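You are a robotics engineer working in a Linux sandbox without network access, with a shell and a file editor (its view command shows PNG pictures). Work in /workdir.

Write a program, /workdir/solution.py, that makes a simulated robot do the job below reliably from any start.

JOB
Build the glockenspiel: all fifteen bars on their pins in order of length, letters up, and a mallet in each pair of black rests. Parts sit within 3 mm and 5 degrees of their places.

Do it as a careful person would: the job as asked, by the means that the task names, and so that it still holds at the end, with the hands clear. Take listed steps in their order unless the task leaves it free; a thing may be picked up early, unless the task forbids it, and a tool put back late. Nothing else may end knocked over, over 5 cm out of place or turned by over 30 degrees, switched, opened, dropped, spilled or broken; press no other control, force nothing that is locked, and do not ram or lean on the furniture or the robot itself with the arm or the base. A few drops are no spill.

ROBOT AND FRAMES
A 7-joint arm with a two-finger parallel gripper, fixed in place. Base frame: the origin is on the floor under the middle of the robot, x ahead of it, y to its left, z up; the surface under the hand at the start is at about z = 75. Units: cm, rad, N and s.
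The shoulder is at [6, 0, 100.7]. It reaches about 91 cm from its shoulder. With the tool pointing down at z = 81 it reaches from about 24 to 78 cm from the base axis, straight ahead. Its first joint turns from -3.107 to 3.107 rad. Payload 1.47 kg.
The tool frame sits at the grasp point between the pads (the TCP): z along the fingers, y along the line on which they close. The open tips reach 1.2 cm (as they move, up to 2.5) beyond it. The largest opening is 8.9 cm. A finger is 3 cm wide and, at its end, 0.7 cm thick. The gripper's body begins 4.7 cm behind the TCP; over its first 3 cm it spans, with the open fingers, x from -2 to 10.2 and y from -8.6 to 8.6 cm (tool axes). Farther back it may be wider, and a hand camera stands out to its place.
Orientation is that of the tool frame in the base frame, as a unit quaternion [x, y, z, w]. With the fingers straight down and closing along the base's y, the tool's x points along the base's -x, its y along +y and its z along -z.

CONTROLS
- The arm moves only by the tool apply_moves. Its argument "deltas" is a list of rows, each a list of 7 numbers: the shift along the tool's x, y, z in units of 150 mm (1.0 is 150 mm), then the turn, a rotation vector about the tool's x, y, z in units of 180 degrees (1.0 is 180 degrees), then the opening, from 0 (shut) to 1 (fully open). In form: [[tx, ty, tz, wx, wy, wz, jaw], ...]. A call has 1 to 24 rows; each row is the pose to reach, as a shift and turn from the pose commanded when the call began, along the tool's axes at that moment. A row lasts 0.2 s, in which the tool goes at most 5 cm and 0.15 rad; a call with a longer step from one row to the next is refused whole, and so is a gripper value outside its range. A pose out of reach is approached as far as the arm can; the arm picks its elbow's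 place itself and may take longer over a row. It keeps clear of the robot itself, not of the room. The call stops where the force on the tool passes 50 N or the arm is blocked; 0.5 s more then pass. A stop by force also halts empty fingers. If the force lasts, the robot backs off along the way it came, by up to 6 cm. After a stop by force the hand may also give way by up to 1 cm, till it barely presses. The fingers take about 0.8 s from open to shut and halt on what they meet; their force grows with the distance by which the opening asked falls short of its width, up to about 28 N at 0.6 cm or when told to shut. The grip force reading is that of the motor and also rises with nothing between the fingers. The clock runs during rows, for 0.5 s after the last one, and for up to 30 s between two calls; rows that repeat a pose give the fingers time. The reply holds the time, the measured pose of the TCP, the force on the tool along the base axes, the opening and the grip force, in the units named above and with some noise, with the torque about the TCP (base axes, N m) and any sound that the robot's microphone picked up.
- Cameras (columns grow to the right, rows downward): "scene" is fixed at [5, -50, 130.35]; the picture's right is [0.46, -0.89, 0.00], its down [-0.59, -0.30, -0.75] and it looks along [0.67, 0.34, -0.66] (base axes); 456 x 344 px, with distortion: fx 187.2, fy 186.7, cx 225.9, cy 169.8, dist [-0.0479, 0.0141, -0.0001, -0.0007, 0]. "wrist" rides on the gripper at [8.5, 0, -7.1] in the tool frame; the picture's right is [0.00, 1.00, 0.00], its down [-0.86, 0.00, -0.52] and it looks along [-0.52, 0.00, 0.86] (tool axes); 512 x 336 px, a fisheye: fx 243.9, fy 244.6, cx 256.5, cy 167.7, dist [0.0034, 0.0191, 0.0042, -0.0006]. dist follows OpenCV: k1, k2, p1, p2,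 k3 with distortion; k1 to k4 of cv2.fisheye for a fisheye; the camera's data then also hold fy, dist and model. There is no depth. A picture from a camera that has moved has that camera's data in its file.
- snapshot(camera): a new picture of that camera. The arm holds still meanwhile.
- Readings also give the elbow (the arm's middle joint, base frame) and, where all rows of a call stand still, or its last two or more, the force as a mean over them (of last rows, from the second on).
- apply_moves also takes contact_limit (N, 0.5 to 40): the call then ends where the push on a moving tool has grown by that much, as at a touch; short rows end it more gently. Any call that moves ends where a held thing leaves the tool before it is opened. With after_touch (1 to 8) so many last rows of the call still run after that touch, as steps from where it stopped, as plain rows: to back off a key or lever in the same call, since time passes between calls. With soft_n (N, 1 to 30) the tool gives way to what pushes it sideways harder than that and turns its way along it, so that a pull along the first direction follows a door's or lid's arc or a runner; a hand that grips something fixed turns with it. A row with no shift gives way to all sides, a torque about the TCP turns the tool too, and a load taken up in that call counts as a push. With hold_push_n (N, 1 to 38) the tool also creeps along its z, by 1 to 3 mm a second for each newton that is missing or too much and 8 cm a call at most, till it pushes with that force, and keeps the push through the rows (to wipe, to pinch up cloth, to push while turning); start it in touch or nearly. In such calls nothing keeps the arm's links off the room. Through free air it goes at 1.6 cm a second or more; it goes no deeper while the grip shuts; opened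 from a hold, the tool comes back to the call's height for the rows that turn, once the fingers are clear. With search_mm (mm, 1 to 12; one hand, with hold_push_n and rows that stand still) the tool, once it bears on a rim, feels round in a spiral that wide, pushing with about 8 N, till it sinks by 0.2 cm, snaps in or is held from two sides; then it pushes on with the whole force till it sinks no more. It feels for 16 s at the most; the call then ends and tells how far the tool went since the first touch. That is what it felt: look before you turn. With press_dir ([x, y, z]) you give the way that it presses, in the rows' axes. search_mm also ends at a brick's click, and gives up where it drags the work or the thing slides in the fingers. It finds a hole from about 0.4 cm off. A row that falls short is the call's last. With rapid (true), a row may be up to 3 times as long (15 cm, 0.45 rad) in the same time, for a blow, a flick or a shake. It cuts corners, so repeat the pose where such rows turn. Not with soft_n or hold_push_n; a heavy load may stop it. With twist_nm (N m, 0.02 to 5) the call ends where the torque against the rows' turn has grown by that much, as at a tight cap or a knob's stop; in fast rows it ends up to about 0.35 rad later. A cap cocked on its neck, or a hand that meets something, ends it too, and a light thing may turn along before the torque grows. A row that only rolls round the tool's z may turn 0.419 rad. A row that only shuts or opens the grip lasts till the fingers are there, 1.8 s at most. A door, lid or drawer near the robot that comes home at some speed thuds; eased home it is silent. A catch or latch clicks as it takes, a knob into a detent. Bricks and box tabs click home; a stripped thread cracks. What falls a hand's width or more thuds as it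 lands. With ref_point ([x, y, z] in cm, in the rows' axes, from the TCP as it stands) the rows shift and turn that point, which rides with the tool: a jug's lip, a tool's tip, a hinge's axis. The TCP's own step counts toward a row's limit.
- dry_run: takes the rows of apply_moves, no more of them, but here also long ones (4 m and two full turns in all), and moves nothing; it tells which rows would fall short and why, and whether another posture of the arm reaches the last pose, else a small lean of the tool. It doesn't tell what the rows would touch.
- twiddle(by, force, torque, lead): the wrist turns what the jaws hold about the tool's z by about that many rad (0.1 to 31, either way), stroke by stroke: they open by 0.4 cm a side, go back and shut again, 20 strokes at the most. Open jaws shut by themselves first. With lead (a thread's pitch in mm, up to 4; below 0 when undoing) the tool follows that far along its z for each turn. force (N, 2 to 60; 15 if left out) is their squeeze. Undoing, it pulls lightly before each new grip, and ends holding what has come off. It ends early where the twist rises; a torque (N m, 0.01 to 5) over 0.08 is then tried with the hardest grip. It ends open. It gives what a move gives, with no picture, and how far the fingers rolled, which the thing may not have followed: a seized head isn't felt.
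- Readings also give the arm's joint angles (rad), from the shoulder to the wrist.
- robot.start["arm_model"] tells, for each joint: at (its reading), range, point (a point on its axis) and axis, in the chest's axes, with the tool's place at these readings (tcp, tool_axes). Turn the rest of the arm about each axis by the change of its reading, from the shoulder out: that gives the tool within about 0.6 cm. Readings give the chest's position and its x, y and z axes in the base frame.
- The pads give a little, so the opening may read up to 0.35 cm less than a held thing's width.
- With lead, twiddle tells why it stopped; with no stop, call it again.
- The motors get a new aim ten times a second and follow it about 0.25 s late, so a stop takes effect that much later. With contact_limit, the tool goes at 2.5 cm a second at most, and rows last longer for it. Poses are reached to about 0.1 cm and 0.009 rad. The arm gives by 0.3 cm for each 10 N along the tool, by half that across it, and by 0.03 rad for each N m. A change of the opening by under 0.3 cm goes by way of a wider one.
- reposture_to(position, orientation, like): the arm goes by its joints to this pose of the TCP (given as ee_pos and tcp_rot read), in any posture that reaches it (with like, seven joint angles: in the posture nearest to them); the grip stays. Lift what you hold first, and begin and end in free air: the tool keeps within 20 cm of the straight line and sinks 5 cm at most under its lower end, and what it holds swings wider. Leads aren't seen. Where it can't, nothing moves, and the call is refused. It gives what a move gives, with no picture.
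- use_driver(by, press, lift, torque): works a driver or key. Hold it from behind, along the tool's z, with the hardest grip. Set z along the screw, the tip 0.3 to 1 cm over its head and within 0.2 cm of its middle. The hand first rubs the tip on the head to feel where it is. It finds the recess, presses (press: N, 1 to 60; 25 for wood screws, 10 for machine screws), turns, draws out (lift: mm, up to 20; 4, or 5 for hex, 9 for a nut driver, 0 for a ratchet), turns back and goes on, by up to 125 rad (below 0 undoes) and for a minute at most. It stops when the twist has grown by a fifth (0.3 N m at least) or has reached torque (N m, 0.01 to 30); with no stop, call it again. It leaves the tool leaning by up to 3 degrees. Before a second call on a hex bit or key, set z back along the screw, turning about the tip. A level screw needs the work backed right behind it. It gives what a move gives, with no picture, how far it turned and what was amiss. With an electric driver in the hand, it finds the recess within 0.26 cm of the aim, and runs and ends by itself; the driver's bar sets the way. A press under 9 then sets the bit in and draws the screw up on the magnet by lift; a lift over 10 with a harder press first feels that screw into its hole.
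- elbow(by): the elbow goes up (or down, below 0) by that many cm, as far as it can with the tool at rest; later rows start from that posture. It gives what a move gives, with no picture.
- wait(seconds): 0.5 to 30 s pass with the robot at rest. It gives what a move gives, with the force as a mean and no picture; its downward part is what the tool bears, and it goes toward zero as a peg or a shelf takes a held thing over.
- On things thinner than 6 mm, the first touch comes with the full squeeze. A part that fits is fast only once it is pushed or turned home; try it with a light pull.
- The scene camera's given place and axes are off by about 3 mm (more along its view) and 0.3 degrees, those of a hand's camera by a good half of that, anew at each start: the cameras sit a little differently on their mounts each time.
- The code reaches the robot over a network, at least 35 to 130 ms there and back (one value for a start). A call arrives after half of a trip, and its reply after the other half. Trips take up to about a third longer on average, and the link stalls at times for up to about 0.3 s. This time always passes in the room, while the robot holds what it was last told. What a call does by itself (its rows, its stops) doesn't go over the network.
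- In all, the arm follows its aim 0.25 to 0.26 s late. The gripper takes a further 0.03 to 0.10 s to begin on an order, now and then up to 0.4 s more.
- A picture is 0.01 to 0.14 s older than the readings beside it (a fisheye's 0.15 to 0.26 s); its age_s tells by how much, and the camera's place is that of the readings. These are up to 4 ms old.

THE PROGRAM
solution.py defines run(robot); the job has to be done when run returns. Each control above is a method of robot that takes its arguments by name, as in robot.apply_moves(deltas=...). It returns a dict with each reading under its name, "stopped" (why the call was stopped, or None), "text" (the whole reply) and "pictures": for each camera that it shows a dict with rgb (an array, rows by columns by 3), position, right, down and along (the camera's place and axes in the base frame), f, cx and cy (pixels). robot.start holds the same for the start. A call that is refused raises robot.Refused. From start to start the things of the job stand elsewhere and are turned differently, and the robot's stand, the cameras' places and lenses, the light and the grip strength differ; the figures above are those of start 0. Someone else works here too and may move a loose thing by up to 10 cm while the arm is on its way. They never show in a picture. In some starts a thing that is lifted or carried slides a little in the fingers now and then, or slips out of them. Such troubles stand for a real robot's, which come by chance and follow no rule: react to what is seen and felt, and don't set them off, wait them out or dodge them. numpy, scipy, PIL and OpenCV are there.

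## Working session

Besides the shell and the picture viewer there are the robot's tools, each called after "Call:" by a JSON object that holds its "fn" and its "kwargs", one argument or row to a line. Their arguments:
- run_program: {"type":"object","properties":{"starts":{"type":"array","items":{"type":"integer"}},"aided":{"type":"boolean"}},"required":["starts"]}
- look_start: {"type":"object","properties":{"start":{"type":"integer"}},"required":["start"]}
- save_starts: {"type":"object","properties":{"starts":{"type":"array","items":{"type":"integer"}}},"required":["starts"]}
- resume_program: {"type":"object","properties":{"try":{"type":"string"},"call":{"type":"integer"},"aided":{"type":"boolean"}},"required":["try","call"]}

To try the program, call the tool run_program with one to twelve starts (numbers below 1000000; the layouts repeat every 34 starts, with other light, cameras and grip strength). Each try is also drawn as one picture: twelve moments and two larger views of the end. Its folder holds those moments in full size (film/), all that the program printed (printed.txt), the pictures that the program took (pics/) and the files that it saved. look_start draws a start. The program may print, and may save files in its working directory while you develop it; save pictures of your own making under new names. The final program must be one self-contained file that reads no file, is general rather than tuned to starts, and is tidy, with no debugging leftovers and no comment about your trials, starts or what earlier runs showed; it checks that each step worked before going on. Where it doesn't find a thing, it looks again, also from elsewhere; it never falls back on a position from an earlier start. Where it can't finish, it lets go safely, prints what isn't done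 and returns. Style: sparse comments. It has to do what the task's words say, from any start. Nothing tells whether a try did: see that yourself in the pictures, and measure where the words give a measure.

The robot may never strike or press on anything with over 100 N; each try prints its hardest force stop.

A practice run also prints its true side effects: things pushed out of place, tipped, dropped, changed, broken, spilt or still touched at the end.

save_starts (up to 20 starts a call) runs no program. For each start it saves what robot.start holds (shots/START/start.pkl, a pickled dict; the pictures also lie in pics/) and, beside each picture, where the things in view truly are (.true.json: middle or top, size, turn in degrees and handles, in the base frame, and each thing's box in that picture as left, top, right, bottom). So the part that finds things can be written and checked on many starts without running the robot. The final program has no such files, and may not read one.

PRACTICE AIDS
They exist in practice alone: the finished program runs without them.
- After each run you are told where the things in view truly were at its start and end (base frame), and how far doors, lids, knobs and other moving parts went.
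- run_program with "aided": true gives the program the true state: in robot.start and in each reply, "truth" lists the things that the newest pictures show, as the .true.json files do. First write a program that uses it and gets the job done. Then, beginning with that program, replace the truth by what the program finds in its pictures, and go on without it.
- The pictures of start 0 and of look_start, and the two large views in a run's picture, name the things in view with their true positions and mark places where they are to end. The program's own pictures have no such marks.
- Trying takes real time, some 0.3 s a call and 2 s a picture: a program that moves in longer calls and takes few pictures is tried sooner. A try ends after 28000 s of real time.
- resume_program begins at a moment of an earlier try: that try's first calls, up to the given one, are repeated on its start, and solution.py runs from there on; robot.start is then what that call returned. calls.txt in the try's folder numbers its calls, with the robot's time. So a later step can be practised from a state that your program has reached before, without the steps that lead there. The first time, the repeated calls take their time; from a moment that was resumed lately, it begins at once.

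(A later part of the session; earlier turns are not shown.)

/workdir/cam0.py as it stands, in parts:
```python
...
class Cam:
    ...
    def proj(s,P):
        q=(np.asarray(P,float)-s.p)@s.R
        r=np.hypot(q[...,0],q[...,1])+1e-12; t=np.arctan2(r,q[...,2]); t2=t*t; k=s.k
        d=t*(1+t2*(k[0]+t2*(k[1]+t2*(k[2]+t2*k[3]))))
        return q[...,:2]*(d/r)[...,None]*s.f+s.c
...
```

Call:
{"fn": "run_program", "kwargs": {
  "starts": [0],
  "aided": true
}}

```text
start 0: the program ran to its end; ended at 98 s after 95 calls; force stops 0; side effects: none; picture: runs/006_start0/film.png
truly, at the start (base frame, cm): glockenspiel frame middle [45.8, 18.0, 78.5], turned -90.0 degrees; chime bar middle [44.1, -7.0, 77.2], turned -93.0 degrees; chime bar middle [44.1, 53.2, 77.2], turned -88.0 degrees; chime bar middle [44.1, -22.3, 77.2], turned -90.0 degrees; chime bar middle [44.1, 43.0, 77.2], turned -92.0 degrees; chime bar middle [44.1, -12.1, 77.2], turned -87.0 degrees; chime bar middle [44.1, 58.3, 77.2], turned -89.0 degrees; chime bar middle [44.1, -17.2, 77.2], turned -91.0 degrees; chime bar middle [44.1, 48.1, 77.2], turned -93.0 degrees; chime bar middle [58.6, -17.2, 77.2], turned -88.0 degrees; chime bar middle [58.6, 58.3, 77.2], turned -90.0 degrees; chime bar middle [58.6, -12.1, 77.2], turned -92.0 degrees; chime bar middle [58.6, 43.0, 77.2], turned -87.0 degrees; chime bar middle [58.6, -22.3, 77.2], turned -89.0 degrees; chime bar middle [58.6, 53.2, 77.2], turned -91.0 degrees; chime bar middle [58.6, -7.0, 77.2], turned -93.0 degrees
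truly, at the end (base frame, cm): glockenspiel frame middle [45.8, 18.0, 78.5], turned -90.0 degrees; chime bar middle [46.2, 35.2, 79.8], turned -90.0 degrees; chime bar middle [44.1, 53.2, 77.2], turned -88.0 degrees; chime bar middle [44.1, -22.3, 77.2], turned -90.0 degrees; chime bar middle [44.1, 43.0, 77.2], turned -92.0 degrees; chime bar middle [44.1, -12.1, 77.2], turned -87.0 degrees; chime bar middle [44.1, 58.3, 77.2], turned -89.0 degrees; chime bar middle [44.1, -17.2, 77.2], turned -91.0 degrees; chime bar middle [44.1, 48.1, 77.2], turned -93.0 degrees; chime bar middle [58.6, -17.2, 77.2], turned -88.0 degrees; chime bar middle [58.6, 58.3, 77.2], turned -90.0 degrees; chime bar middle [58.6, -12.1, 77.2], turned -92.0 degrees; chime bar middle [58.6, 43.0, 77.2], turned -87.0 degrees; chime bar middle [58.6, -22.3, 77.2], turned -89.0 degrees; chime bar middle [58.6, 53.2, 77.2], turned -91.0 degrees; chime bar middle [58.6, -7.0, 77.2], turned -93.0 degrees
0.002]
force: [0.2, 0.3, -0.1]
mean force: [-0.15, 0.17, 0.0]
torque: [0.0, 0.01, 0.03]
opening: 2.79
finger_force: 0.1
joint angles: [1.801, 1.525, -1.703, 1.845, 1.487, 1.689, -0.052]
elbow: [4.43, 29.52, 102.96]
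joints allow a turn about the tool's z of: [2.967, -2.967]
chest position: [0.01, -0.01, 100.68]
chest axes: [[1.0, 0.0, 0.0], [0.0, 1.0, 0.0], [0.0, 0.0, 1.0]]
[{'name': 'glockenspiel frame', 'centre': [45.8, 18.0, 78.5], 'size': [39.0, 19.0, 5.4], 'yaw': -90.0, 'tilt': 0, 'foot_top_z': [75.8, 81.2]}, {'name': 'chime bar', 'centre': [46.2, 35.2, 79.8], 'size': [2.0, 16.0, 0.5], 'yaw': -90.0, 'tilt': 0, 'foot_top_z': [79.6, 80.1]}, {'name': 'chime bar', 'centre': [44.1, 53.2, 77.2], 'size': [2.0, 15.1, 0.5], 'yaw': -88.0, 'tilt': 0, 'foot_top_z': [77.0, 77.5]}, {'name': 'chime bar', 'centre': [44.1, -22.3, 77.2], 'size': [2.0, 14.3, 0.5], 'yaw': -90.0, 'tilt': 0, 'foot_top_z': [77.0, 77.5]}, {'name': 'chime bar', 'centre': [44.1, 43.0, 77.2], 'size': [2.0, 13.8, 0.5], 'yaw': -92.0, 'tilt': 0, 'foot_top_z': [77.0, 77.5]}, {'name': 'chime bar', 'centre': [44.1, -12.1, 77.2], 'size': [2.0, 13.1, 0.5], 'yaw': -87.0, 'tilt': 0, 'foot_top_z': [77.0, 77.5]}, {'name': 'chime bar', 'centre': [44.1, 58.3, 77.2], 'size': [2.0, 12.3, 0.5], 'yaw': -89.0, 'tilt': 0, 'foot_top_z': [77.0, 77.5]}, {'name': 'chime bar', 'centre': [44.1, -17.2, 77.2], 'size': [2.0, 11.6, 0.5], 'yaw': -91.0, 'tilt': 0, 'foot_top_z': [77.0, 77.5]}, {'name': 'chime bar', 'centre': [44.1, 48.1, 77.2], 'size': [2.0, 11.3, 0.5], 'yaw': -93.0, 'tilt': 0, 'foot_top_z': [77.0, 77.5]}, {'name': 'chime bar', 'centre': [58.6, -17.2, 77.2], 'size': [2.0, 10.7, 0.5], 'yaw': -88.0, 'tilt': 0, 'foot_top_z': [77.0, 77.5]}, {'name': 'chime bar', 'centre': [58.6, 58.3, 77.2], 'size': [2.0, 10.1, 0.5], 'yaw': -90.0, 'tilt': 0, 'foot_top_z': [77.0, 77.5]}, {'name': 'chime bar', 'centre': [58.6, -12.1, 77.2], 'size': [2.0, 9.8, 0.5], 'yaw': -92.0, 'tilt': 0, 'foot_top_z': [77.0, 77.5]}, {'name': 'chime bar', 'centre': [58.6, 43.0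, 77.2], 'size': [2.0, 9.2, 0.5], 'yaw': -87.0, 'tilt': 0, 'foot_top_z': [77.0, 77.5]}, {'name': 'chime bar', 'centre': [58.6, -22.3, 77.2], 'size': [2.0, 8.7, 0.5], 'yaw': -89.0, 'tilt': 0, 'foot_top_z': [77.0, 77.5]}, {'name': 'chime bar', 'centre': [58.6, 53.2, 77.2], 'size': [2.0, 8.2, 0.5], 'yaw': -91.0, 'tilt': 0, 'foot_top_z': [77.0, 77.5]}, {'name': 'chime bar', 'centre': [58.6, -7.0, 77.2], 'size': [2.0, 8.0, 0.5], 'yaw': -93.0, 'tilt': 0, 'foot_top_z': [77.0, 77.5]}]
```

```bash
cd /workdir; grep -v -E "^(chest|torque|elbow|joints allow|\[\{|tcp_rot|t:)" runs/006_start0/printed.txt | cut -c1-170; python3 -c "
import pickle,cv2,numpy as np
L=pickle.load(open('runs/006_start0/log.pkl','rb'))
ims=[]
for i,r in enumerate(L):
    im=list(r['pictures'].values())[0]['rgb'][:,:,::-1]
    cv2.imwrite(f'v/f{i}.png',cv2.resize(im,None,fx=3,fy=3,interpolation=cv2.INTER_CUBIC))
    if i>=17: ims.append(im)
print([(i,r['tag']) for i,r in enumerate(L)])
ims+=[ims[0]*0]*3
cv2.imwrite('v/o.png',np.vstack([np.hstack(ims[i:i+3]) for i in range(0,12,3)]))
"
```

```text
repost 3.0 [44.97, 10.0, 102.97] [0.002 0.002 0.002] None [0.5, -1.2, -0.2] 8.88 0.1 [0.241, -0.257, 0.009, 2.128, 0.003, 1.272, 0.246]
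go 7.0 [46.28, 17.98, 84.98] [0.    0.    0.006] None [0.3, -0.2, -0.1] 8.88 0.0 [0.309, 0.079, 0.112, 2.316, -0.012, 0.747, 0.422]
wait 8.1 [46.3, 17.95, 85.0] [ 0.002 -0.     0.006] None [-0.3, 0.0, -0.4] 8.88 0.1 [0.309, 0.079, 0.112, 2.314, -0.01, 0.749, 0.421]
wait 9.1 [46.3, 17.95, 85.0] [ 0.002 -0.     0.006] None [-0.8, 0.0, 0.2] 8.88 0.0 [0.309, 0.079, 0.112, 2.314, -0.01, 0.749, 0.421]
wait 10.2 [46.3, 17.95, 85.0] [ 0.002 -0.     0.006] None [0.1, -0.4, -0.8] 8.88 0.1 [0.309, 0.079, 0.112, 2.314, -0.01, 0.749, 0.421]
wait 11.2 [46.3, 17.95, 85.0] [ 0.002 -0.     0.006] None [0.4, -0.4, 0.7] 8.88 0.1 [0.309, 0.079, 0.112, 2.314, -0.01, 0.749, 0.421]
zero 12.7 [46.23, 18.09, 84.89] [0.    0.    0.006] None [-0.8, -0.3, 0.2] 8.88 0.1 [0.311, 0.082, 0.112, 2.316, -0.012, 0.745, 0.424]
zero 13.5 [46.24, 18.08, 84.89] [ 0.002 -0.     0.006] None [-0.3, 0.1, 0.6] 8.88 0.0 [0.309, 0.08, 0.112, 2.316, -0.012, 0.745, 0.424]
zero 14.2 [46.24, 18.08, 84.9] [ 0.002 -0.     0.006] None [0.6, 0.7, 0.3] 8.88 0.1 [0.309, 0.08, 0.112, 2.316, -0.012, 0.745, 0.424]
zero 14.9 [46.24, 18.08, 84.9] [ 0.002 -0.     0.006] None [-0.8, 0.2, -1.0] 8.88 0.1 [0.309, 0.08, 0.112, 2.316, -0.012, 0.745, 0.424]
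y-0.03 15.7 [46.24, 18.08, 84.9] [ 0.002 -0.     0.006] None [0.8, 0.7, 0.3] 8.88 0.0 [0.309, 0.08, 0.112, 2.316, -0.012, 0.745, 0.424]
y-0.03 16.4 [46.24, 18.08, 84.9] [ 0.002 -0.     0.006] None [1.0, -0.1, 0.2] 8.88 0.0 [0.309, 0.08, 0.112, 2.316, -0.012, 0.745, 0.424]
y-0.03 17.2 [46.3, 17.96, 84.88] [ 0.002 -0.     0.006] None [0.6, -0.4, -0.8] 8.88 0.1 [0.309, 0.08, 0.112, 2.316, -0.012, 0.745, 0.421]
y-0.03 17.9 [46.29, 17.97, 84.88] [ 0.002 -0.     0.006] None [0.1, -0.3, 0.5] 8.88 0.0 [0.309, 0.082, 0.112, 2.316, -0.012, 0.745, 0.422]
y-0.03 18.6 [46.29, 17.97, 84.88] [ 0.002 -0.     0.006] None [0.0, 0.4, 1.0] 8.88 0.0 [0.309, 0.08, 0.112, 2.316, -0.012, 0.745, 0.422]
y-0.03 19.4 [46.34, 17.87, 84.9] [ 0.002 -0.     0.006] None [0.2, 0.2, 0.3] 8.88 0.1 [0.307, 0.082, 0.11, 2.316, -0.012, 0.745, 0.419]
y-0.03 20.1 [46.34, 17.88, 84.9] [ 0.002 -0.     0.006] None [-0.8, 0.4, 0.0] 8.88 0.1 [0.307, 0.082, 0.11, 2.316, -0.012, 0.745, 0.419]
y-0.03 20.9 [46.33, 17.88, 84.9] [ 0.002 -0.     0.006] None [0.7, -1.3, 0.2] 8.88 0.0 [0.307, 0.082, 0.11, 2.316, -0.012, 0.745, 0.419]
z-0.2 21.6 [46.31, 17.87, 84.79] [0.    0.    0.006] None [0.1, 0.8, -0.2] 8.88 0.0 [0.307, 0.084, 0.11, 2.316, -0.012, 0.742, 0.419]
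z-0.2 22.4 [46.26, 17.86, 84.48] [0.    0.002 0.006] None [0.3, 0.4, -0.3] 8.88 0.0 [0.307, 0.087, 0.11, 2.321, -0.012, 0.735, 0.421]
z-0.2 23.1 [46.27, 17.86, 84.27] [ 0.002 -0.     0.006] None [-0.1, -0.3, -0.1] 8.88 0.2 [0.307, 0.093, 0.11, 2.323, -0.014, 0.728, 0.421]
z-0.2 23.8 [46.29, 17.86, 84.17] [ 0.002 -0.     0.006] None [-0.5, -0.3, 0.5] 8.88 0.0 [0.307, 0.094, 0.11, 2.323, -0.014, 0.724, 0.421]
z-0.2 24.6 [46.3, 17.85, 83.91] [ 0.002 -0.     0.006] None [0.3, -0.3, -0.9] 8.88 0.0 [0.307, 0.101, 0.11, 2.325, -0.016, 0.717, 0.422]
z-0.2 25.3 [46.3, 17.86, 83.72] [0.    0.    0.006] None [-0.1, -0.4, -0.7] 8.88 0.0 [0.307, 0.105, 0.11, 2.327, -0.016, 0.71, 0.422]
z-0.2 26.1 [46.3, 17.85, 83.5] [0.    0.002 0.006] None [-0.1, 0.5, 1.2] 8.88 0.2 [0.307, 0.11, 0.11, 2.328, -0.017, 0.705, 0.422]
z-0.2 26.8 [46.29, 17.87, 83.25] [0.    0.002 0.006] None [0.2, 0.0, 0.5] 8.88 0.0 [0.307, 0.115, 0.11, 2.328, -0.017, 0.698, 0.424]
closed loop 27.5 [46.29, 17.96, 84.01] [ 0.002 -0.    -0.002] None [0.3, 0.2, 0.7] 8.88 0.1 [0.309, 0.098, 0.112, 2.325, -0.014, 0.719, 0.433]
closed loop 28.3 [46.32, 17.95, 84.03] [ 0.002 -0.    -0.002] None [0.1, -0.5, 0.2] 8.88 0.1 [0.309, 0.099, 0.11, 2.323, -0.014, 0.721, 0.433]
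closed loop 29.0 [46.31, 17.95, 84.03] [ 0.002 -0.    -0.002] None [0.9, 0.1, 0.5] 8.88 0.1 [0.309, 0.099, 0.11, 2.323, -0.014, 0.721, 0.433]
closed loop 29.8 [46.24, 18.08, 84.05] [-0.006 -0.004  0.008] None [-0.1, -0.2, -0.9] 8.88 0.1 [0.312, 0.098, 0.112, 2.323, -0.028, 0.721, 0.44]
closed loop 30.5 [46.41, 17.98, 83.95] [ 0.002 -0.    -0.004] None [-0.4, -0.5, 0.1] 8.88 0.1 [0.309, 0.103, 0.11, 2.32, -0.016, 0.719, 0.433]
([46.3, 6, 85], 3.141592653589793) 32.0 [46.24, 6.01, 84.99] [ 0.002 -0.    -0.002] None [-0.3, -0.1, -1.1] 8.88 0.1 [0.162, -0.024, -0.014, 2.438, 0.002, 0.728, 0.148]
([46.3, 30, 85], 3.141592653589793) 34.0 [46.26, 30.08, 84.78] [-0.004  0.002  0.004] None [-0.2, 0.4, 0.5] 8.88 0.0 [0.445, 0.267, 0.206, 2.073, -0.077, 0.812, 0.695]
([46.3, 14, 85], 1.5707963267948966) 37.2 [46.32, 13.94, 85.06] [-0.002  0.004 -1.574] None [0.5, 0.3, -0.5] 8.88 0.1 [0.356, 0.035, -0.023, 2.365, 0.005, 0.745, 1.901]
([46.3, 20, 85], 4.71238898038469) 42.5 [46.22, 17.79, 85.06] [-0.006 -0.003  2.731] None [0.4, 0.4, 0.1] 8.88 0.0 [1.665, 1.803, -1.923, 2.197, 1.566, 1.986, 3.061]
([52, 10, 84], 4.71238898038469) 43.3 [46.23, 17.78, 85.08] [-0.003 -0.006  2.731] None [0.3, -0.6, 0.1] 8.88 0.1 [1.663, 1.801, -1.922, 2.196, 1.564, 1.986, 3.06]
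([38.6, 10, 84], 4.71238898038469) 44.1 [46.22, 17.78, 85.08] [-0.003 -0.006  2.731] None [-0.5, 0.0, -0.4] 8.88 0.1 [1.663, 1.801, -1.922, 2.196, 1.564, 1.986, 3.06]
([38.6, 10, 84], 1.5707963267948966) 47.9 [38.69, 10.0, 84.02] [ 0.002 -0.    -1.571] None [1.0, 0.5, -0.1] 8.88 0.0 [1.873, 1.646, -1.847, 2.539, 1.388, 1.787, 0.895]
([54, 10, 84], 1.5707963267948966) 49.5 [53.94, 10.0, 83.97] [ 0.002  0.002 -1.574] None [-0.7, 1.0, -0.7] 8.88 0.0 [1.4, 1.555, -1.765, 2.019, 1.471, 1.738, 0.944]
pre 54.2 [59.53, 1.48, 79.25] [-0.004 -0.006  0.   ] None [-0.2, 0.1, -0.1] 0.0 23.2 [1.126, 1.52, -1.616, 1.866, 1.51, 1.592, -0.742]
touch0 57.3 [59.5, 1.5, 78.26] [-0.004 -0.004 -0.002] stopped in row 12: the force on the tool changed by as much as was asked; the commanded pose now lies on the row's l
wait 58.4 [59.52, 1.52, 78.26] [-0.004 -0.006  0.   ] None [0.1, 0.1, 0.6] 0.0 22.9 [1.127, 1.525, -1.595, 1.868, 1.52, 1.574, -0.74]
pre 59.9 [59.5, 1.46, 79.29] [ 0.     0.008 -0.002] None [0.0, 0.7, -0.4] 0.79 0.1 [1.115, 1.506, -1.609, 1.852, 1.492, 1.595, -0.737]
touch0.1 62.9 [59.52, 1.47, 78.3] [ 0.004  0.002 -0.002] stopped in row 12: the force on the tool changed by as much as was asked; the commanded pose now lies on the row'
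wait 63.9 [59.52, 1.47, 78.3] [ 0.004  0.002 -0.002] None [0.3, 0.8, 0.5] 0.79 0.1 [1.119, 1.511, -1.588, 1.861, 1.511, 1.574, -0.742]
pre 65.4 [59.46, 1.58, 79.27] [ 0.004  0.002 -0.002] None [0.7, 0.0, 0.4] 1.75 0.1 [1.122, 1.497, -1.602, 1.862, 1.492, 1.583, -0.74]
touch0.2 68.7 [59.43, 1.43, 78.32] [-0.004 -0.002 -0.002] stopped in row 13: the force on the tool changed by as much as was asked; the commanded pose now lies on the row
wait 69.7 [59.43, 1.43, 78.32] [-0.004 -0.002 -0.002] None [-0.4, -0.1, 0.7] 1.75 0.0 [1.126, 1.504, -1.585, 1.869, 1.503, 1.56, -0.742]
pre 71.2 [59.5, 1.51, 79.31] [ 0.004 -0.    -0.002] None [0.2, 0.4, -0.4] 2.7 0.0 [1.121, 1.485, -1.597, 1.861, 1.485, 1.573, -0.74]
touch0.3 74.3 [59.56, 1.51, 78.31] [ 0.004 -0.     0.   ] stopped in row 12: the force on the tool changed by as much as was asked; the commanded pose now lies on the row
wait 75.3 [59.56, 1.51, 78.31] [ 0.004 -0.    -0.002] None [-0.2, -1.1, -0.2] 2.7 0.0 [1.119, 1.492, -1.576, 1.862, 1.497, 1.555, -0.742]
pre 76.9 [59.4, 1.45, 79.27] [-0.004 -0.004  0.006] None [-0.4, 1.0, -0.1] 4.03 0.0 [1.127, 1.482, -1.592, 1.869, 1.478, 1.559, -0.745]
touch0.45 80.1 [59.5, 1.54, 78.23] [-0.004 -0.004  0.006] stopped in row 13: the force on the tool changed by as much as was asked; the commanded pose now lies on the row
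wait 81.2 [59.51, 1.54, 78.23] [-0.004 -0.004  0.006] None [-0.1, -0.4, -0.1] 4.03 0.1 [1.126, 1.487, -1.569, 1.868, 1.491, 1.539, -0.744]
ee_pos: [59.51, 1.54, 78.23]
force: [-0.1, -0.4, -0.1]
mean force: [-0.21, -0.26, 0.19]
opening: 4.03
finger_force: 0.1
joint angles: [1.126, 1.487, -1.569, 1.868, 1.491, 1.539, -0.744]
down 85.1 [44.22, -7.11, 79.1] [ 0.     0.004 -0.052] None [-1.2, -0.4, -0.2] 3.68 0.0 [1.311, 1.464, -1.635, 2.412, 1.449, 1.536, -1.051]
grip 86.3 [44.22, -7.1, 79.12] [-0.002  0.004 -0.052] None [-0.2, -0.3, 1.0] 2.0 27.7 [1.312, 1.464, -1.635, 2.414, 1.449, 1.536, -1.051]
ee_pos: [44.22, -7.1, 79.12]
force: [-0.2, -0.3, 1.0]
mean force: [-0.08, -0.25, -0.11]
opening: 2.0
finger_force: 27.7
joint angles: [1.312, 1.464, -1.635, 2.414, 1.449, 1.536, -1.051]
lift 87.3 [44.03, -7.11, 84.99] [ 0.     0.002 -0.052] None [0.0, -0.1, -1.2] 2.0 28.0 [1.314, 1.421, -1.794, 2.384, 1.304, 1.613, -1.042]
over 90.0 [46.25, 35.25, 84.92] [-0.    -0.004  0.   ] None [1.5, -0.3, -0.8] 2.0 27.9 [1.794, 1.511, -1.752, 1.831, 1.466, 1.726, -0.049]
over 90.8 [46.21, 35.13, 84.02] [-0.    -0.002  0.   ] None [-0.8, 1.0, -0.9] 2.0 27.8 [1.799, 1.518, -1.733, 1.843, 1.477, 1.712, -0.054]
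ins 94.2 [46.32, 35.2, 82.91] [-0.    -0.002  0.   ] stopped in row 14: the force on the tool changed by as much as was asked; the commanded pose now lies on the row's li
ee_pos: [46.32, 35.2, 82.91]
force: [1.0, 0.4, -0.5]
opening: 2.0
finger_force: 28.1
joint angles: [1.799, 1.527, -1.712, 1.843, 1.491, 1.693, -0.052]
stopped in row 14: the force on the tool changed by as much as was asked; the commanded pose now lies on the row's line, as far along as the tool got
ins 96.0 [46.34, 35.2, 82.61] [-0.004  0.004  0.   ] stopped in row 6: the force on the tool changed by as much as was asked; the commanded pose now lies on the row's lin
ee_pos: [46.34, 35.2, 82.61]
force: [2.0, 0.3, 0.1]
opening: 2.0
finger_force: 27.8
joint angles: [1.798, 1.525, -1.703, 1.84, 1.487, 1.689, -0.051]
stopped in row 6: the force on the tool changed by as much as was asked; the commanded pose now lies on the row's line, as far along as the tool got
open 97.0 [46.23, 35.17, 82.6] [-0.004  0.004  0.   ] None [0.2, 0.3, -0.1] 2.79 0.1 [1.801, 1.525, -1.703, 1.845, 1.487, 1.689, -0.052]
ee_pos: [46.23, 35.17, 82.6]
force: [0.2, 0.3, -0.1]
mean force: [-0.15, 0.17, 0.0]
opening: 2.79
finger_force: 0.1
joint angles: [1.801, 1.525, -1.703, 1.845, 1.487, 1.689, -0.052]
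[(0, 'a'), (1, 'a'), (2, 'a'), (3, 'b'), (4, 'b'), (5, 'b'), (6, 'b'), (7, 'b'), (8, 'b'), (9, 'b'), (10, 'b'), (11, 'jaw0'), (12, 'jaw0.1'), (13, 'jaw0.2'), (14, 'jaw0.3'), (15, 'jaw0.45'), (16, 'scene'), (17, 'bar'), (18, 'bar'), (19, 'held'), (20, 'held'), (21, 'held'), (22, 'held'), (23, 'held'), (24, 'held'), (25, 'rel'), (26, 'rel')]
```

View /workdir/v/o.png

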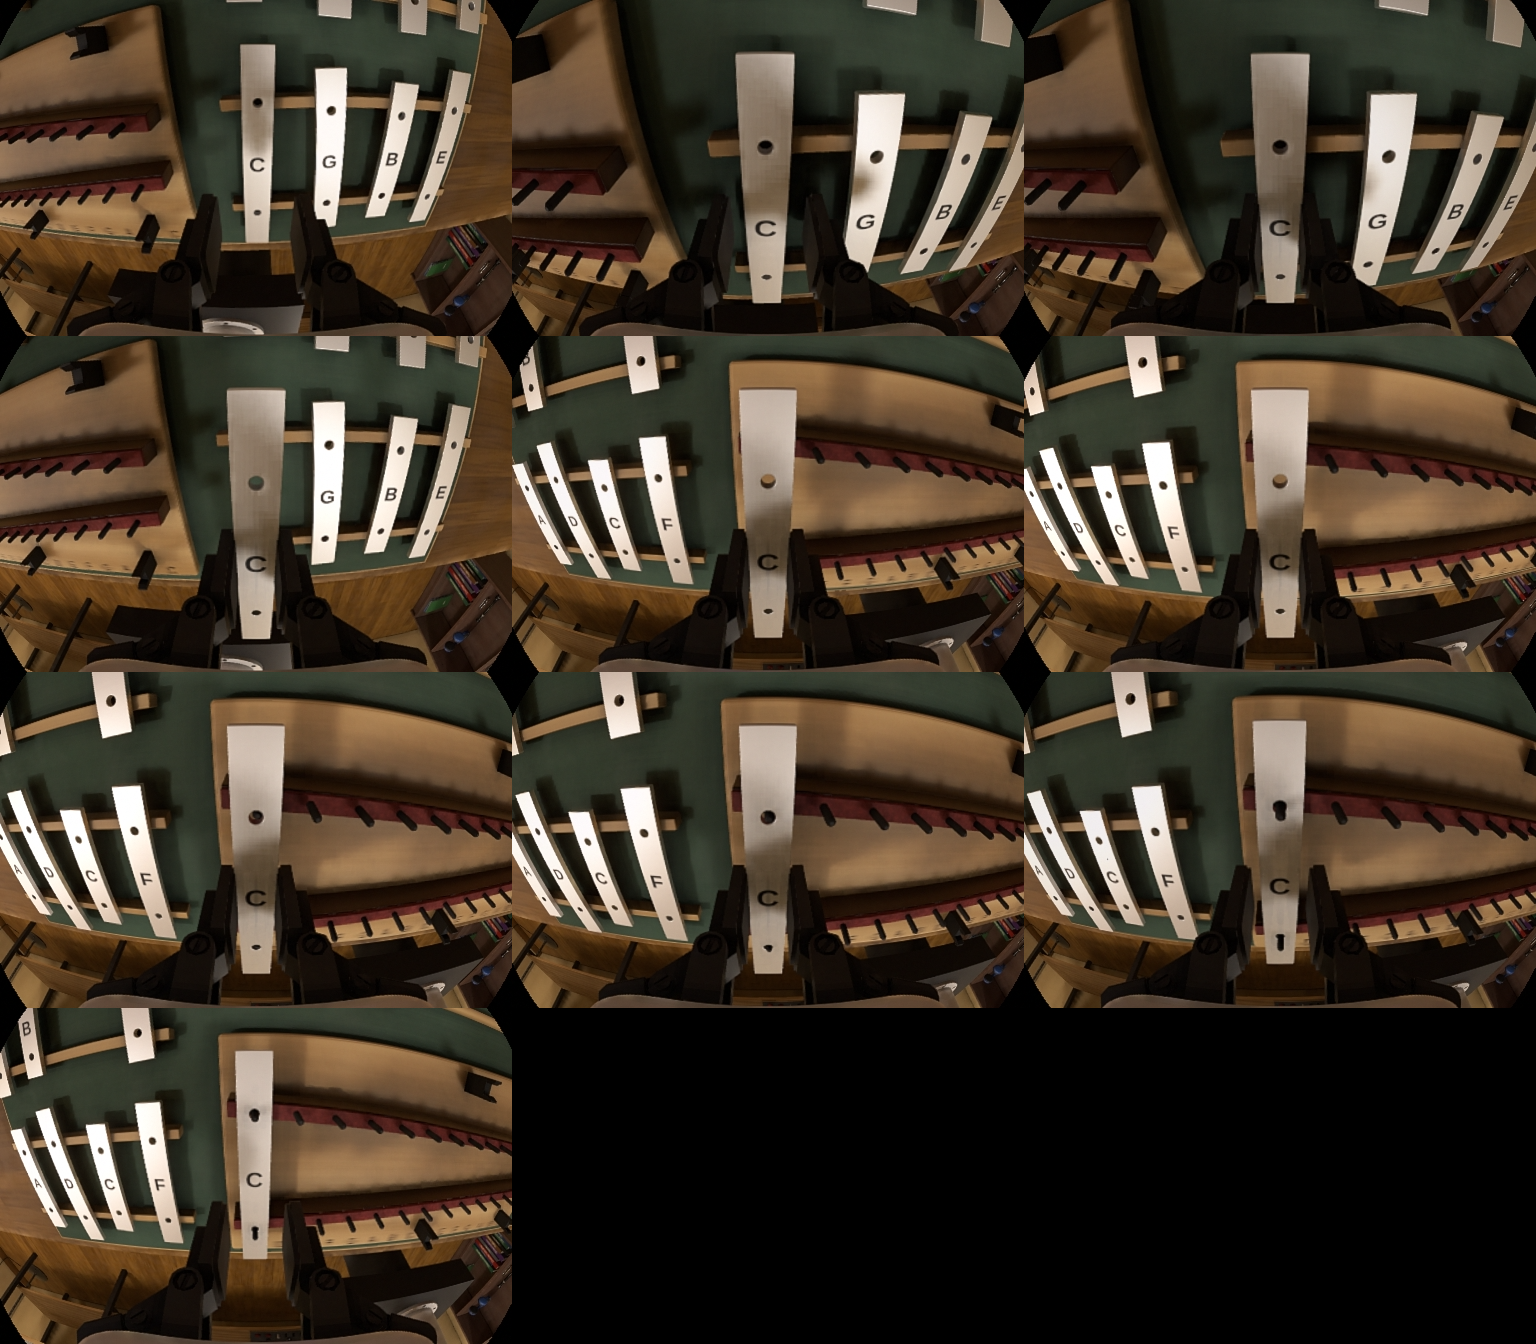

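```bash
cd /workdir; cat > fit0.py <<'EOF'
from cam0 import *
from scipy.optimize import least_squares
from scipy.ndimage import map_coordinates
LEN=16*2**(-np.array([0,2,4,5,7,9,11,12,14,16,17,19,21,23,24])/24)
def unit(v): return v/(np.linalg.norm(v,axis=-1,keepdims=True)+1e-12)
def box_edges(lo,hi,eye,step=0.3):
    P=[];T=[];N=[]
    lo=np.array(lo,float);hi=np.array(hi,float)
    for a in range(3):
        b,c=[k for k in range(3) if k!=a]
        for sb in (0,1):
            for sc in (0,1):
                for t in np.linspace(0.25,0.75,3) if a!=2 else np.linspace(0.2,0.85,5):
                    p=np.zeros(3);p[a]=lo[a]+t*(hi[a]-lo[a]);p[b]=(lo,hi)[sb][b];p[c]=(lo,hi)[sc][c]
                    n=np.zeros(3);n[b]=2*sb-1;n[c]=2*sc-1
                    P.append(p);T.append(np.eye(3)[a]);N.append(n)
    return np.array(P),np.array(T),np.array(N)
def hits(eye,P,lo,hi):
    d=P-eye; t0=(np.array(lo)-eye)/d; t1=(np.array(hi)-eye)/d
    return np.minimum(t0,t1).max(1),np.maximum(t0,t1).min(1)
G0=dict(cx=46.3,cy=18.0,yaw=0.0,pitch=2.45,half=0.276,pr=0.2,top=81.2,rx=7.7,ry1=-0.5,ry2=-15.5,rw=0.85,rt=0.3,rtop=80.8,rfloor=79.9,rin=0.6,lin=0.0)
def boxes(g):
    B=[]
    for sx in (-1,1):
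        for y in (g['ry1'],g['ry2']):
            x=sx*g['rx']
            B.append(([x-g['rw'],y-g['rt'],77.0],[x+g['rw'],y+g['rt'],g['rfloor']]))
            B.append(([x-g['rw'],y-g['rt'],g['rfloor']],[x-g['rin'],y+g['rt'],g['rtop']]))
            B.append(([x+g['rin'],y-g['rt'],g['rfloor']],[x+g['rw'],y+g['rt'],g['rtop']]))
    return B
def model(g,cam):
    R=Rot.from_euler('z',g['yaw']).as_matrix(); o=np.array([g['cx'],g['cy'],0]); eye=(cam.p-o)@R
    Lh=(1-g['lin'])*LEN+g['lin']*np.linspace(16,8,15)
    A=np.array([[s*g['half']*Lh[i],(7-i)*g['pitch'],g['top']-g['pr']] for i in range(15) for s in (-1,1)])
    v=unit(A-eye); side=unit(np.cross(v,[0,0,1.])); up=np.cross(side,v); up*=np.sign(up[:,2:])
    P=[];T=[];N=[]
    for s in (-1,1):
        for h in (0.15,0.5,0.85):
            P.append(A+s*side*g['pr']-[0,0,h]);T.append(0*A+[0,0,1]);N.append(s*side)
    for a in (-0.7,0,0.7):
        n=np.cos(a)*up+np.sin(a)*side
        P.append(A+n*g['pr']);T.append(np.cross(v,n));N.append(n)
    for lo,hi in boxes(g):
        p,t,n=box_edges(lo,hi,eye);P.append(p);T.append(t);N.append(n)
    P,T,N=map(np.vstack,(P,T,N))
    return P@R.T+o,T@R.T,N@R.T,P,N,eye
def measure(cam,P,T,N,K):
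    uv=cam.proj(P); t=unit(cam.proj(P+0.01*T)-uv); n=t[:,::-1]*[1,-1]; n*=np.sign(((cam.proj(P+0.01*N)-uv)*n).sum(1))[:,None]
    s=np.arange(-K-1,K+1.01,0.25); img=cam.rgb[...,0].astype(float)
    pr=0
    for w in (-0.7,0,0.7):
        q=uv[:,None]+s[None,:,None]*n[:,None]+w*t[:,None]
        pr=pr+map_coordinates(img,[q[...,1],q[...,0]],order=3,mode='nearest')/3
    d=pr[:,6:]-pr[:,:-6]; ss=s[3:-3]
    k=np.clip(d.argmax(1),1,d.shape[1]-2); i=np.arange(len(k)); a,b,c=d[i,k-1],d[i,k],d[i,k+1]
    off=ss[k]+0.25*np.clip(0.5*(a-c)/(a-2*b+c-1e-9),-1,1)
    ok=(b>12)&(b>=a)&(b>=c)&(uv[:,0]>25)&(uv[:,0]<487)&(uv[:,1]>5)&(uv[:,1]<260)&~((uv[:,1]>200)&(abs(abs(uv[:,0]-256)-120)<50))
    return uv+off[:,None]*n,n,ok
def vis(g,Pl,Nl,eye):
    ok=np.ones(len(Pl),bool)
    Q=Pl+0.05*unit(Nl-unit(Pl-eye)*(Nl*unit(Pl-eye)).sum(1,keepdims=True))
    for lo,hi in boxes(g):
        a,b=hits(eye,Q,lo,hi); ok&=~(b>a)
    isbox=np.arange(len(Pl))>=270
    e=(eye-Pl)*Nl; sil=((e>0).sum(1)==1)
    return ok&(~isbox|sil)&(np.linalg.norm(Pl-eye,axis=1)<26)
if __name__=='__main__':
    A=pickle.load(open('runs/005_start0/log.pkl','rb'));B=pickle.load(open('runs/006_start0/log.pkl','rb'))
    pics=[A[i]['pictures']['wrist'] for i in (1,2,3,4,5,6,7,8)]+[B[i]['pictures']['wrist'] for i in (1,2,3,4,5,6,9,10)]
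    keys=list(G0); 
    for ncal in (6,9):
      x=np.r_[np.zeros(ncal),[G0[k] for k in keys]]
      for K in (5,4,3,2,2,1.5):
        g=dict(zip(keys,x[ncal:])); M=[]
        for p in pics:
            c=Cam(p,x[:ncal]); P,T,N,Pl,Nl,eye=model(g,c); uv,n,ok=measure(c,P,T,N,K); ok&=vis(g,Pl,Nl,eye); M.append((uv[ok],n[ok],ok))
        def res(x,split=False):
            g=dict(zip(keys,x[ncal:])); out=[]
            for p,(uv,n,ok) in zip(pics,M):
                c=Cam(p,x[:ncal]); out.append(((c.proj(model(g,c)[0][ok])-uv)*n).sum(1))
            return out if split else np.concatenate(out)
        r=least_squares(res,x,loss='cauchy',f_scale=0.4,x_scale='jac',max_nfev=6); x=r.x
      print(ncal,x[:ncal].round(4),{k:round(float(v),3) for k,v in zip(keys,x[ncal:])}); print([ (len(e),round(float(np.median(abs(e))),2)) for e in res(x,True)])
      if ncal==6:
        pickle.dump((x[:6],dict(zip(keys,x[6:]))),open('geo.pkl','wb'))
        g=dict(zip(keys,x[6:]))
        for p,(uv,n,ok) in zip(pics,M):
            c=Cam(p,x[:6])
            def r1(y):
                h=dict(g);h['cx']+=y[0];h['cy']+=y[1];h['yaw']+=y[2]
                return ((c.proj(model(h,c)[0][ok])-uv)*n).sum(1)
            y=least_squares(r1,np.zeros(3),loss='cauchy',f_scale=0.4,x_scale=[1,1,.1]); print(y.x.round(4),np.median(abs(y.fun)).round(2))
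        i=6; im=cv2.resize(pics[i]['rgb'][:,:,::-1],None,fx=3,fy=3,interpolation=cv2.INTER_CUBIC); c=Cam(pics[i],x[:6])
        for u in c.proj(model(g,c)[0][M[i][2]]): cv2.circle(im,tuple(int(round(z*3+1)) for z in u),1,(0,255,0),-1)
        cv2.imwrite('v/o.png',im)
EOF
time python3 fit0.py
```

```text
6 [ 0.021  -0.2947  0.418  -0.0045  0.001   0.0005] {'cx': 46.367, 'cy': 17.954, 'yaw': -0.001, 'pitch': 2.452, 'half': 0.276, 'pr': 0.201, 'top': 80.862, 'rx': 7.598, 'ry1': -0.506, 'ry2': -15.503, 'rw': 0.839, 'rt': 0.381, 'rtop': 80.042, 'rfloor': 79.143, 'rin': 0.466, 'lin': 0.964}
[(366, 0.14), (266, 0.17), (322, 0.15), (199, 0.19), (177, 0.16), (188, 0.24), (185, 0.37), (105, 0.17), (238, 1.01), (222, 1.21), (256, 0.17), (177, 0.51), (121, 0.26), (283, 0.53), (163, 0.17), (162, 0.25)]
[ 0.0042 -0.0005  0.0002] 0.15
[0.0035 0.0006 0.0004] 0.17
[-0.0082 -0.0079  0.    ] 0.13
[-0.0108 -0.0138 -0.0001] 0.1
[ 0.0093  0.0002 -0.0001] 0.13
[-0.0201  0.0142  0.0008] 0.12
[0.0035 0.0374 0.0007] 0.12
[-0.0066 -0.0108 -0.0001] 0.13
[0.1366 0.0695 0.0015] 0.17
[ 0.0015 -0.0735  0.0066] 0.14
[ 0.0029 -0.0131 -0.0011] 0.12
[-0.0077  0.0741  0.001 ] 0.19
[0.0092 0.013  0.0008] 0.16
[0.0121 0.0504 0.0007] 0.16
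[ 0.0104 -0.0084 -0.0008] 0.13
[-0.013  -0.0102  0.    ] 0.15
9 [ 3.4000e-03 -3.0910e-01  4.4630e-01 -1.7000e-03 -4.6000e-03  3.0000e-04
 -1.6000e-03 -1.6093e+00 -8.1140e-01] {'cx': 46.366, 'cy': 17.955, 'yaw': -0.0, 'pitch': 2.452, 'half': 0.275, 'pr': 0.2, 'top': 80.861, 'rx': 7.6, 'ry1': -0.504, 'ry2': -15.505, 'rw': 0.84, 'rt': 0.381, 'rtop': 80.045, 'rfloor': 79.149, 'rin': 0.467, 'lin': 0.985}
[(369, 0.14), (266, 0.16), (324, 0.15), (201, 0.19), (181, 0.22), (187, 0.22), (188, 0.37), (105, 0.14), (244, 0.99), (218, 1.21), (256, 0.16), (179, 0.52), (120, 0.28), (283, 0.55), (162, 0.17), (162, 0.22)]
real	1m1.040s
user	1m5.261s
sys	0m0.404s
```

View /workdir/v/o.png

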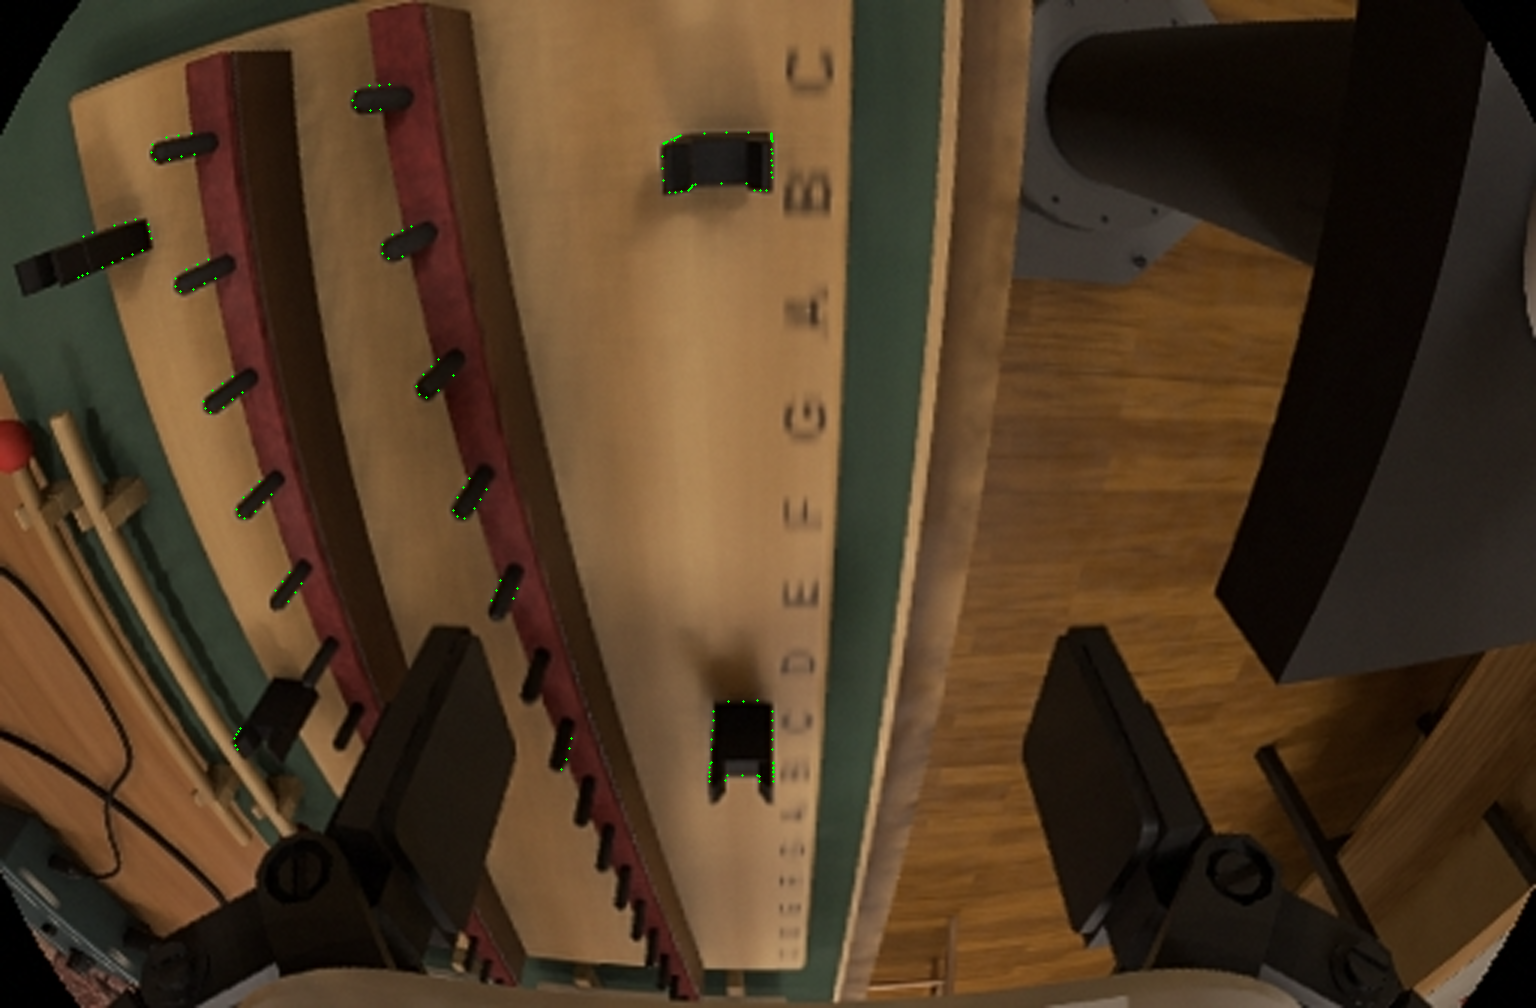

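```bash
cd /workdir; cat > lib1.py <<'EOF'
import numpy as np, pickle, time
from scipy.spatial.transform import Rotation as Rot
PI=np.pi
def tool(yaw, lean=(0,0)):
    # yaw: direction of the tool's x; lean: horizontal direction*angle toward which the fingers point
    return Rot.from_rotvec([lean[1], -lean[0], 0]).as_matrix() @ Rot.from_euler('z', yaw).as_matrix() @ np.diag([1., -1, -1])
class Arm:
    def __init__(s, robot):
        s.r = robot; s.last = robot.start; s.jaw = 1.0; s.log = []
    @property
    def p(s): return np.array(s.last['ee_pos'], float)
    @property
    def R(s): return Rot.from_quat(s.last['tcp_rot']).as_matrix()
    def home(s,p):
        az=np.arctan2(p[1],p[0]-6)
        s.last = s.r.reposture_to(position=p, orientation=list(Rot.from_matrix(tool(az)).as_quat()), like=[az,0,0,1.9,0,1.4,0])
        s.q=np.r_[p,az,0,0]
    def go(s, p, yaw=None, lean=(0,0), jaw=None, step=4.0, hold=0, **kw):
        q1=np.r_[p, s.q[3] if yaw is None else yaw, lean]
        if jaw is not None: s.jaw = jaw
        while True:
            q0=s.q; R0=tool(q0[3],q0[4:])
            n = int(max(1, np.ceil(np.linalg.norm((q1-q0)[:3]) / step), np.ceil(np.linalg.norm((q1-q0)[3:]) / 0.135)))
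            m = min(n, 24 - hold); rows=[]
            for i in range(m):
                q=q0+(q1-q0)*(i+1)/n
                rows.append(list(R0.T@(q-q0)[:3]/15)+list(Rot.from_matrix(R0.T@tool(q[3],q[4:])).as_rotvec()/PI)+[s.jaw])
                if np.linalg.norm((q-q0)[3:])>2.9: break
            m=len(rows)
            rows += [rows[-1]] * hold
            s.last = s.r.apply_moves(deltas=[[float(x) for x in r] for r in rows], **kw)
            s.q=q
            if s.last['stopped']:
                d=(q-q0)[:3]; s.q=q0+(q-q0)*np.clip((s.p-q0[:3])@d/(d@d+1e-9),0,1)
            if m == n or s.last['stopped']: return s.last
    def rep(a,tag):
        r=a.last; print(tag, r['t'], r['ee_pos'], 'err',(a.p-a.q[:3]).round(2), np.round(Rot.from_matrix(a.R@tool(a.q[3],a.q[4:]).T).as_rotvec(),3), str(r['stopped'])[:60], r['force'], r['opening'], r['joint angles'], r['elbow'][2])
    def snap(s, tag='', cam='wrist'):
        r = s.r.snapshot(camera=cam)
        rec = {k: v for k, v in r.items()}
        rec['tag'] = tag; rec['move'] = {k: v for k, v in s.last.items() if k != 'pictures'}
        s.log.append(rec)
        return r
    def save(s):
        pickle.dump(s.log, open('log.pkl', 'wb'))
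EOF
cat lib1.py > solution.py; cat >> solution.py <<'EOF'

def run(robot):
    a = Arm(robot)
    a.home([45,10,103]); a.rep('home')
    for p,yaw,lean in [([50,18,90],0,(0,0)),([46.3,6,85],0,(0,0)),([46.3,30,85],0,(0,0)),([46.3,14,85],-PI/2,(0,0)),([46.3,20,85],PI/2,(0,0))]:
        a.go(p,yaw,lean); a.rep('go'); a.snap('s0')
        a.last=robot.wait(seconds=0.5); a.rep('  wait'); a.snap('s1')
    for p,yaw,lean in [([50,18,87],0,(0.5,0)),([44,18,87],0,(-0.4,0)),([46,14,87],0,(0,0.45)),([46,22,87],0,(0,-0.45)),
                       ([38.7,4.5,85],PI/2,(0,-0.45)),([38.7,19,85],PI/2,(0,-0.45)),([38.7,19,84],PI/2,(0,0)),([38.7,10,84],PI/2,(0,0.3)),([54,19,85],PI/2,(0,-0.45)),([59.5,14,82],PI/2,(0,0)),([59.5,26,83],PI/2,(0,0.2))]:
        a.go(p,yaw,lean,hold=2,jaw=0.3); a.rep('go'); a.snap('t')
    a.go([45,0,100],0)
    az=np.arctan2(-0.8897*-1*0+0.3414,0.6654)
    a.go([30,-37,108],az-PI/2,hold=2); a.rep('sc'); a.snap('g','scene')
    a.go([30,-37,108],az,hold=2); a.rep('sc'); a.snap('g','scene')
    a.save()
EOF
```

```text
(no output)
```

Call:
{"fn": "run_program", "kwargs": {
  "starts": [0]
}}

```text
start 0: the program ran to its end; ended at 58 s after 49 calls; force stops 0; side effects: none; picture: runs/007_start0/film.png
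truly, at the start (base frame, cm): glockenspiel frame middle [45.8, 18.0, 78.5], turned -90.0 degrees; chime bar middle [44.1, -7.0, 77.2], turned -93.0 degrees; chime bar middle [44.1, 53.2, 77.2], turned -88.0 degrees; chime bar middle [44.1, -22.3, 77.2], turned -90.0 degrees; chime bar middle [44.1, 43.0, 77.2], turned -92.0 degrees; chime bar middle [44.1, -12.1, 77.2], turned -87.0 degrees; chime bar middle [44.1, 58.3, 77.2], turned -89.0 degrees; chime bar middle [44.1, -17.2, 77.2], turned -91.0 degrees; chime bar middle [44.1, 48.1, 77.2], turned -93.0 degrees; chime bar middle [58.6, -17.2, 77.2], turned -88.0 degrees; chime bar middle [58.6, 58.3, 77.2], turned -90.0 degrees; chime bar middle [58.6, -12.1, 77.2], turned -92.0 degrees; chime bar middle [58.6, 43.0, 77.2], turned -87.0 degrees; chime bar middle [58.6, -22.3, 77.2], turned -89.0 degrees; chime bar middle [58.6, 53.2, 77.2], turned -91.0 degrees; chime bar middle [58.6, -7.0, 77.2], turned -93.0 degrees
truly, at the end (base frame, cm): glockenspiel frame middle [45.8, 18.0, 78.5], turned -90.0 degrees; chime bar middle [44.1, -7.0, 77.2], turned -93.0 degrees; chime bar middle [44.1, 53.2, 77.2], turned -88.0 degrees; chime bar middle [44.1, -22.3, 77.2], turned -90.0 degrees; chime bar middle [44.1, 43.0, 77.2], turned -92.0 degrees; chime bar middle [44.1, -12.1, 77.2], turned -87.0 degrees; chime bar middle [44.1, 58.3, 77.2], turned -89.0 degrees; chime bar middle [44.1, -17.2, 77.2], turned -91.0 degrees; chime bar middle [44.1, 48.1, 77.2], turned -93.0 degrees; chime bar middle [58.6, -17.2, 77.2], turned -88.0 degrees; chime bar middle [58.6, 58.3, 77.2], turned -90.0 degrees; chime bar middle [58.6, -12.1, 77.2], turned -92.0 degrees; chime bar middle [58.6, 43.0, 77.2], turned -87.0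 degrees; chime bar middle [58.6, -22.3, 77.2], turned -89.0 degrees; chime bar middle [58.6, 53.2, 77.2], turned -91.0 degrees; chime bar middle [58.6, -7.0, 77.2], turned -93.0 degrees
ne [0.7, 0.3, -0.2] 8.88 [0.351, 0.04, -0.017, 2.365, 0.007, 0.737, 1.899] 129.93
go 22.6 [46.32, 20.05, 85.01] err [0.02 0.05 0.01] [-0.003  0.     0.003] None [-0.5, 0.6, -0.4] 8.88 [0.288, 0.108, 0.176, 2.278, -0.031, 0.759, -1.089] 129.2
  wait 23.6 [46.32, 20.03, 85.0] err [0.02 0.03 0.  ] [-0.003  0.     0.001] None [0.2, 0.0, 0.1] 8.88 [0.288, 0.108, 0.176, 2.279, -0.031, 0.759, -1.087] 129.2
go 27.2 [49.98, 18.05, 87.06] err [-0.02  0.05  0.06] [-0.001 -0.001  0.004] None [-0.8, 0.4, 0.0] 2.64 [0.262, -0.017, 0.103, 2.524, -0.817, 0.232, 1.124] 129.96
go 29.6 [43.98, 18.06, 87.09] err [-0.02  0.06  0.09] [-0.     0.001 -0.002] None [-0.2, 0.5, 0.0] 2.64 [0.271, 0.246, 0.105, 1.998, 0.124, 1.276, 0.321] 127.87
go 31.6 [45.99, 13.99, 87.01] err [-0.01 -0.01  0.01] [0.002 0.002 0.002] None [0.4, -1.2, 0.3] 2.64 [0.127, -0.031, 0.035, 2.426, 0.656, 0.787, -0.321] 130.27
go 34.2 [46.03, 22.0, 87.03] err [0.03 0.   0.03] [-0.002 -0.002 -0.002] None [0.9, 0.8, 0.3] 2.64 [0.443, 0.29, 0.244, 1.969, -0.443, 1.225, 0.911] 127.48
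go 37.5 [38.66, 4.57, 85.06] err [-0.04  0.07  0.06] [0.002 0.    0.001] None [0.5, -0.8, -0.4] 2.64 [0.229, -0.152, 0.147, 2.583, -0.492, 0.941, -0.859] 130.55
go 39.3 [38.69, 19.1, 84.93] err [-0.01  0.1  -0.07] [-0.001  0.     0.   ] None [-0.2, 0.4, 0.2] 2.64 [0.393, 0.103, 0.323, 2.283, -0.412, 1.107, -0.602] 129.15
go 41.1 [38.74, 19.06, 84.04] err [0.04 0.06 0.04] [-0.003  0.    -0.003] None [0.2, 0.5, 0.1] 2.64 [0.304, -0.091, 0.225, 2.545, 0.03, 0.686, -1.065] 130.1
go 42.7 [38.73, 10.11, 84.03] err [0.03 0.11 0.03] [ 0.001 -0.     0.   ] None [-0.9, -0.4, 0.3] 2.64 [0.253, -0.225, -0.084, 2.709, 0.464, 0.658, -1.77] 130.17
go 44.9 [54.0, 19.01, 85.04] err [0.   0.01 0.04] [ 0.002 -0.    -0.001] None [-0.9, -0.6, -0.3] 2.64 [0.492, 0.457, 0.049, 1.782, -0.438, 1.183, -0.806] 124.79
go 46.7 [59.47, 14.04, 82.03] err [-0.03  0.04  0.03] [-0.003  0.     0.003] None [-0.2, 0.5, 0.3] 2.64 [0.143, 0.456, 0.126, 1.88, -0.079, 0.812, -1.264] 124.69
go 48.5 [59.49, 26.06, 83.04] err [-0.01  0.06  0.04] [-0.     0.001  0.002] None [0.0, -0.6, 0.1] 2.64 [0.176, 0.534, 0.257, 1.77, 0.079, 0.778, -1.232] 123.18
sc 54.7 [29.92, -37.03, 108.08] err [-0.08 -0.03  0.08] [-0.    -0.004  0.003] None [0.5, -0.3, 1.0] 2.64 [-0.485, -0.147, -0.469, 1.857, -0.065, 1.415, 0.154] 130.51
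sc 58.1 [29.96, -36.97, 108.0] err [-0.04  0.03  0.  ] [ 0.004 -0.001 -0.002] None [1.1, 0.8, -0.7] 2.64 [-0.372, -0.154, -0.572, 1.855, -0.082, 1.419, -1.4] 130.28
```

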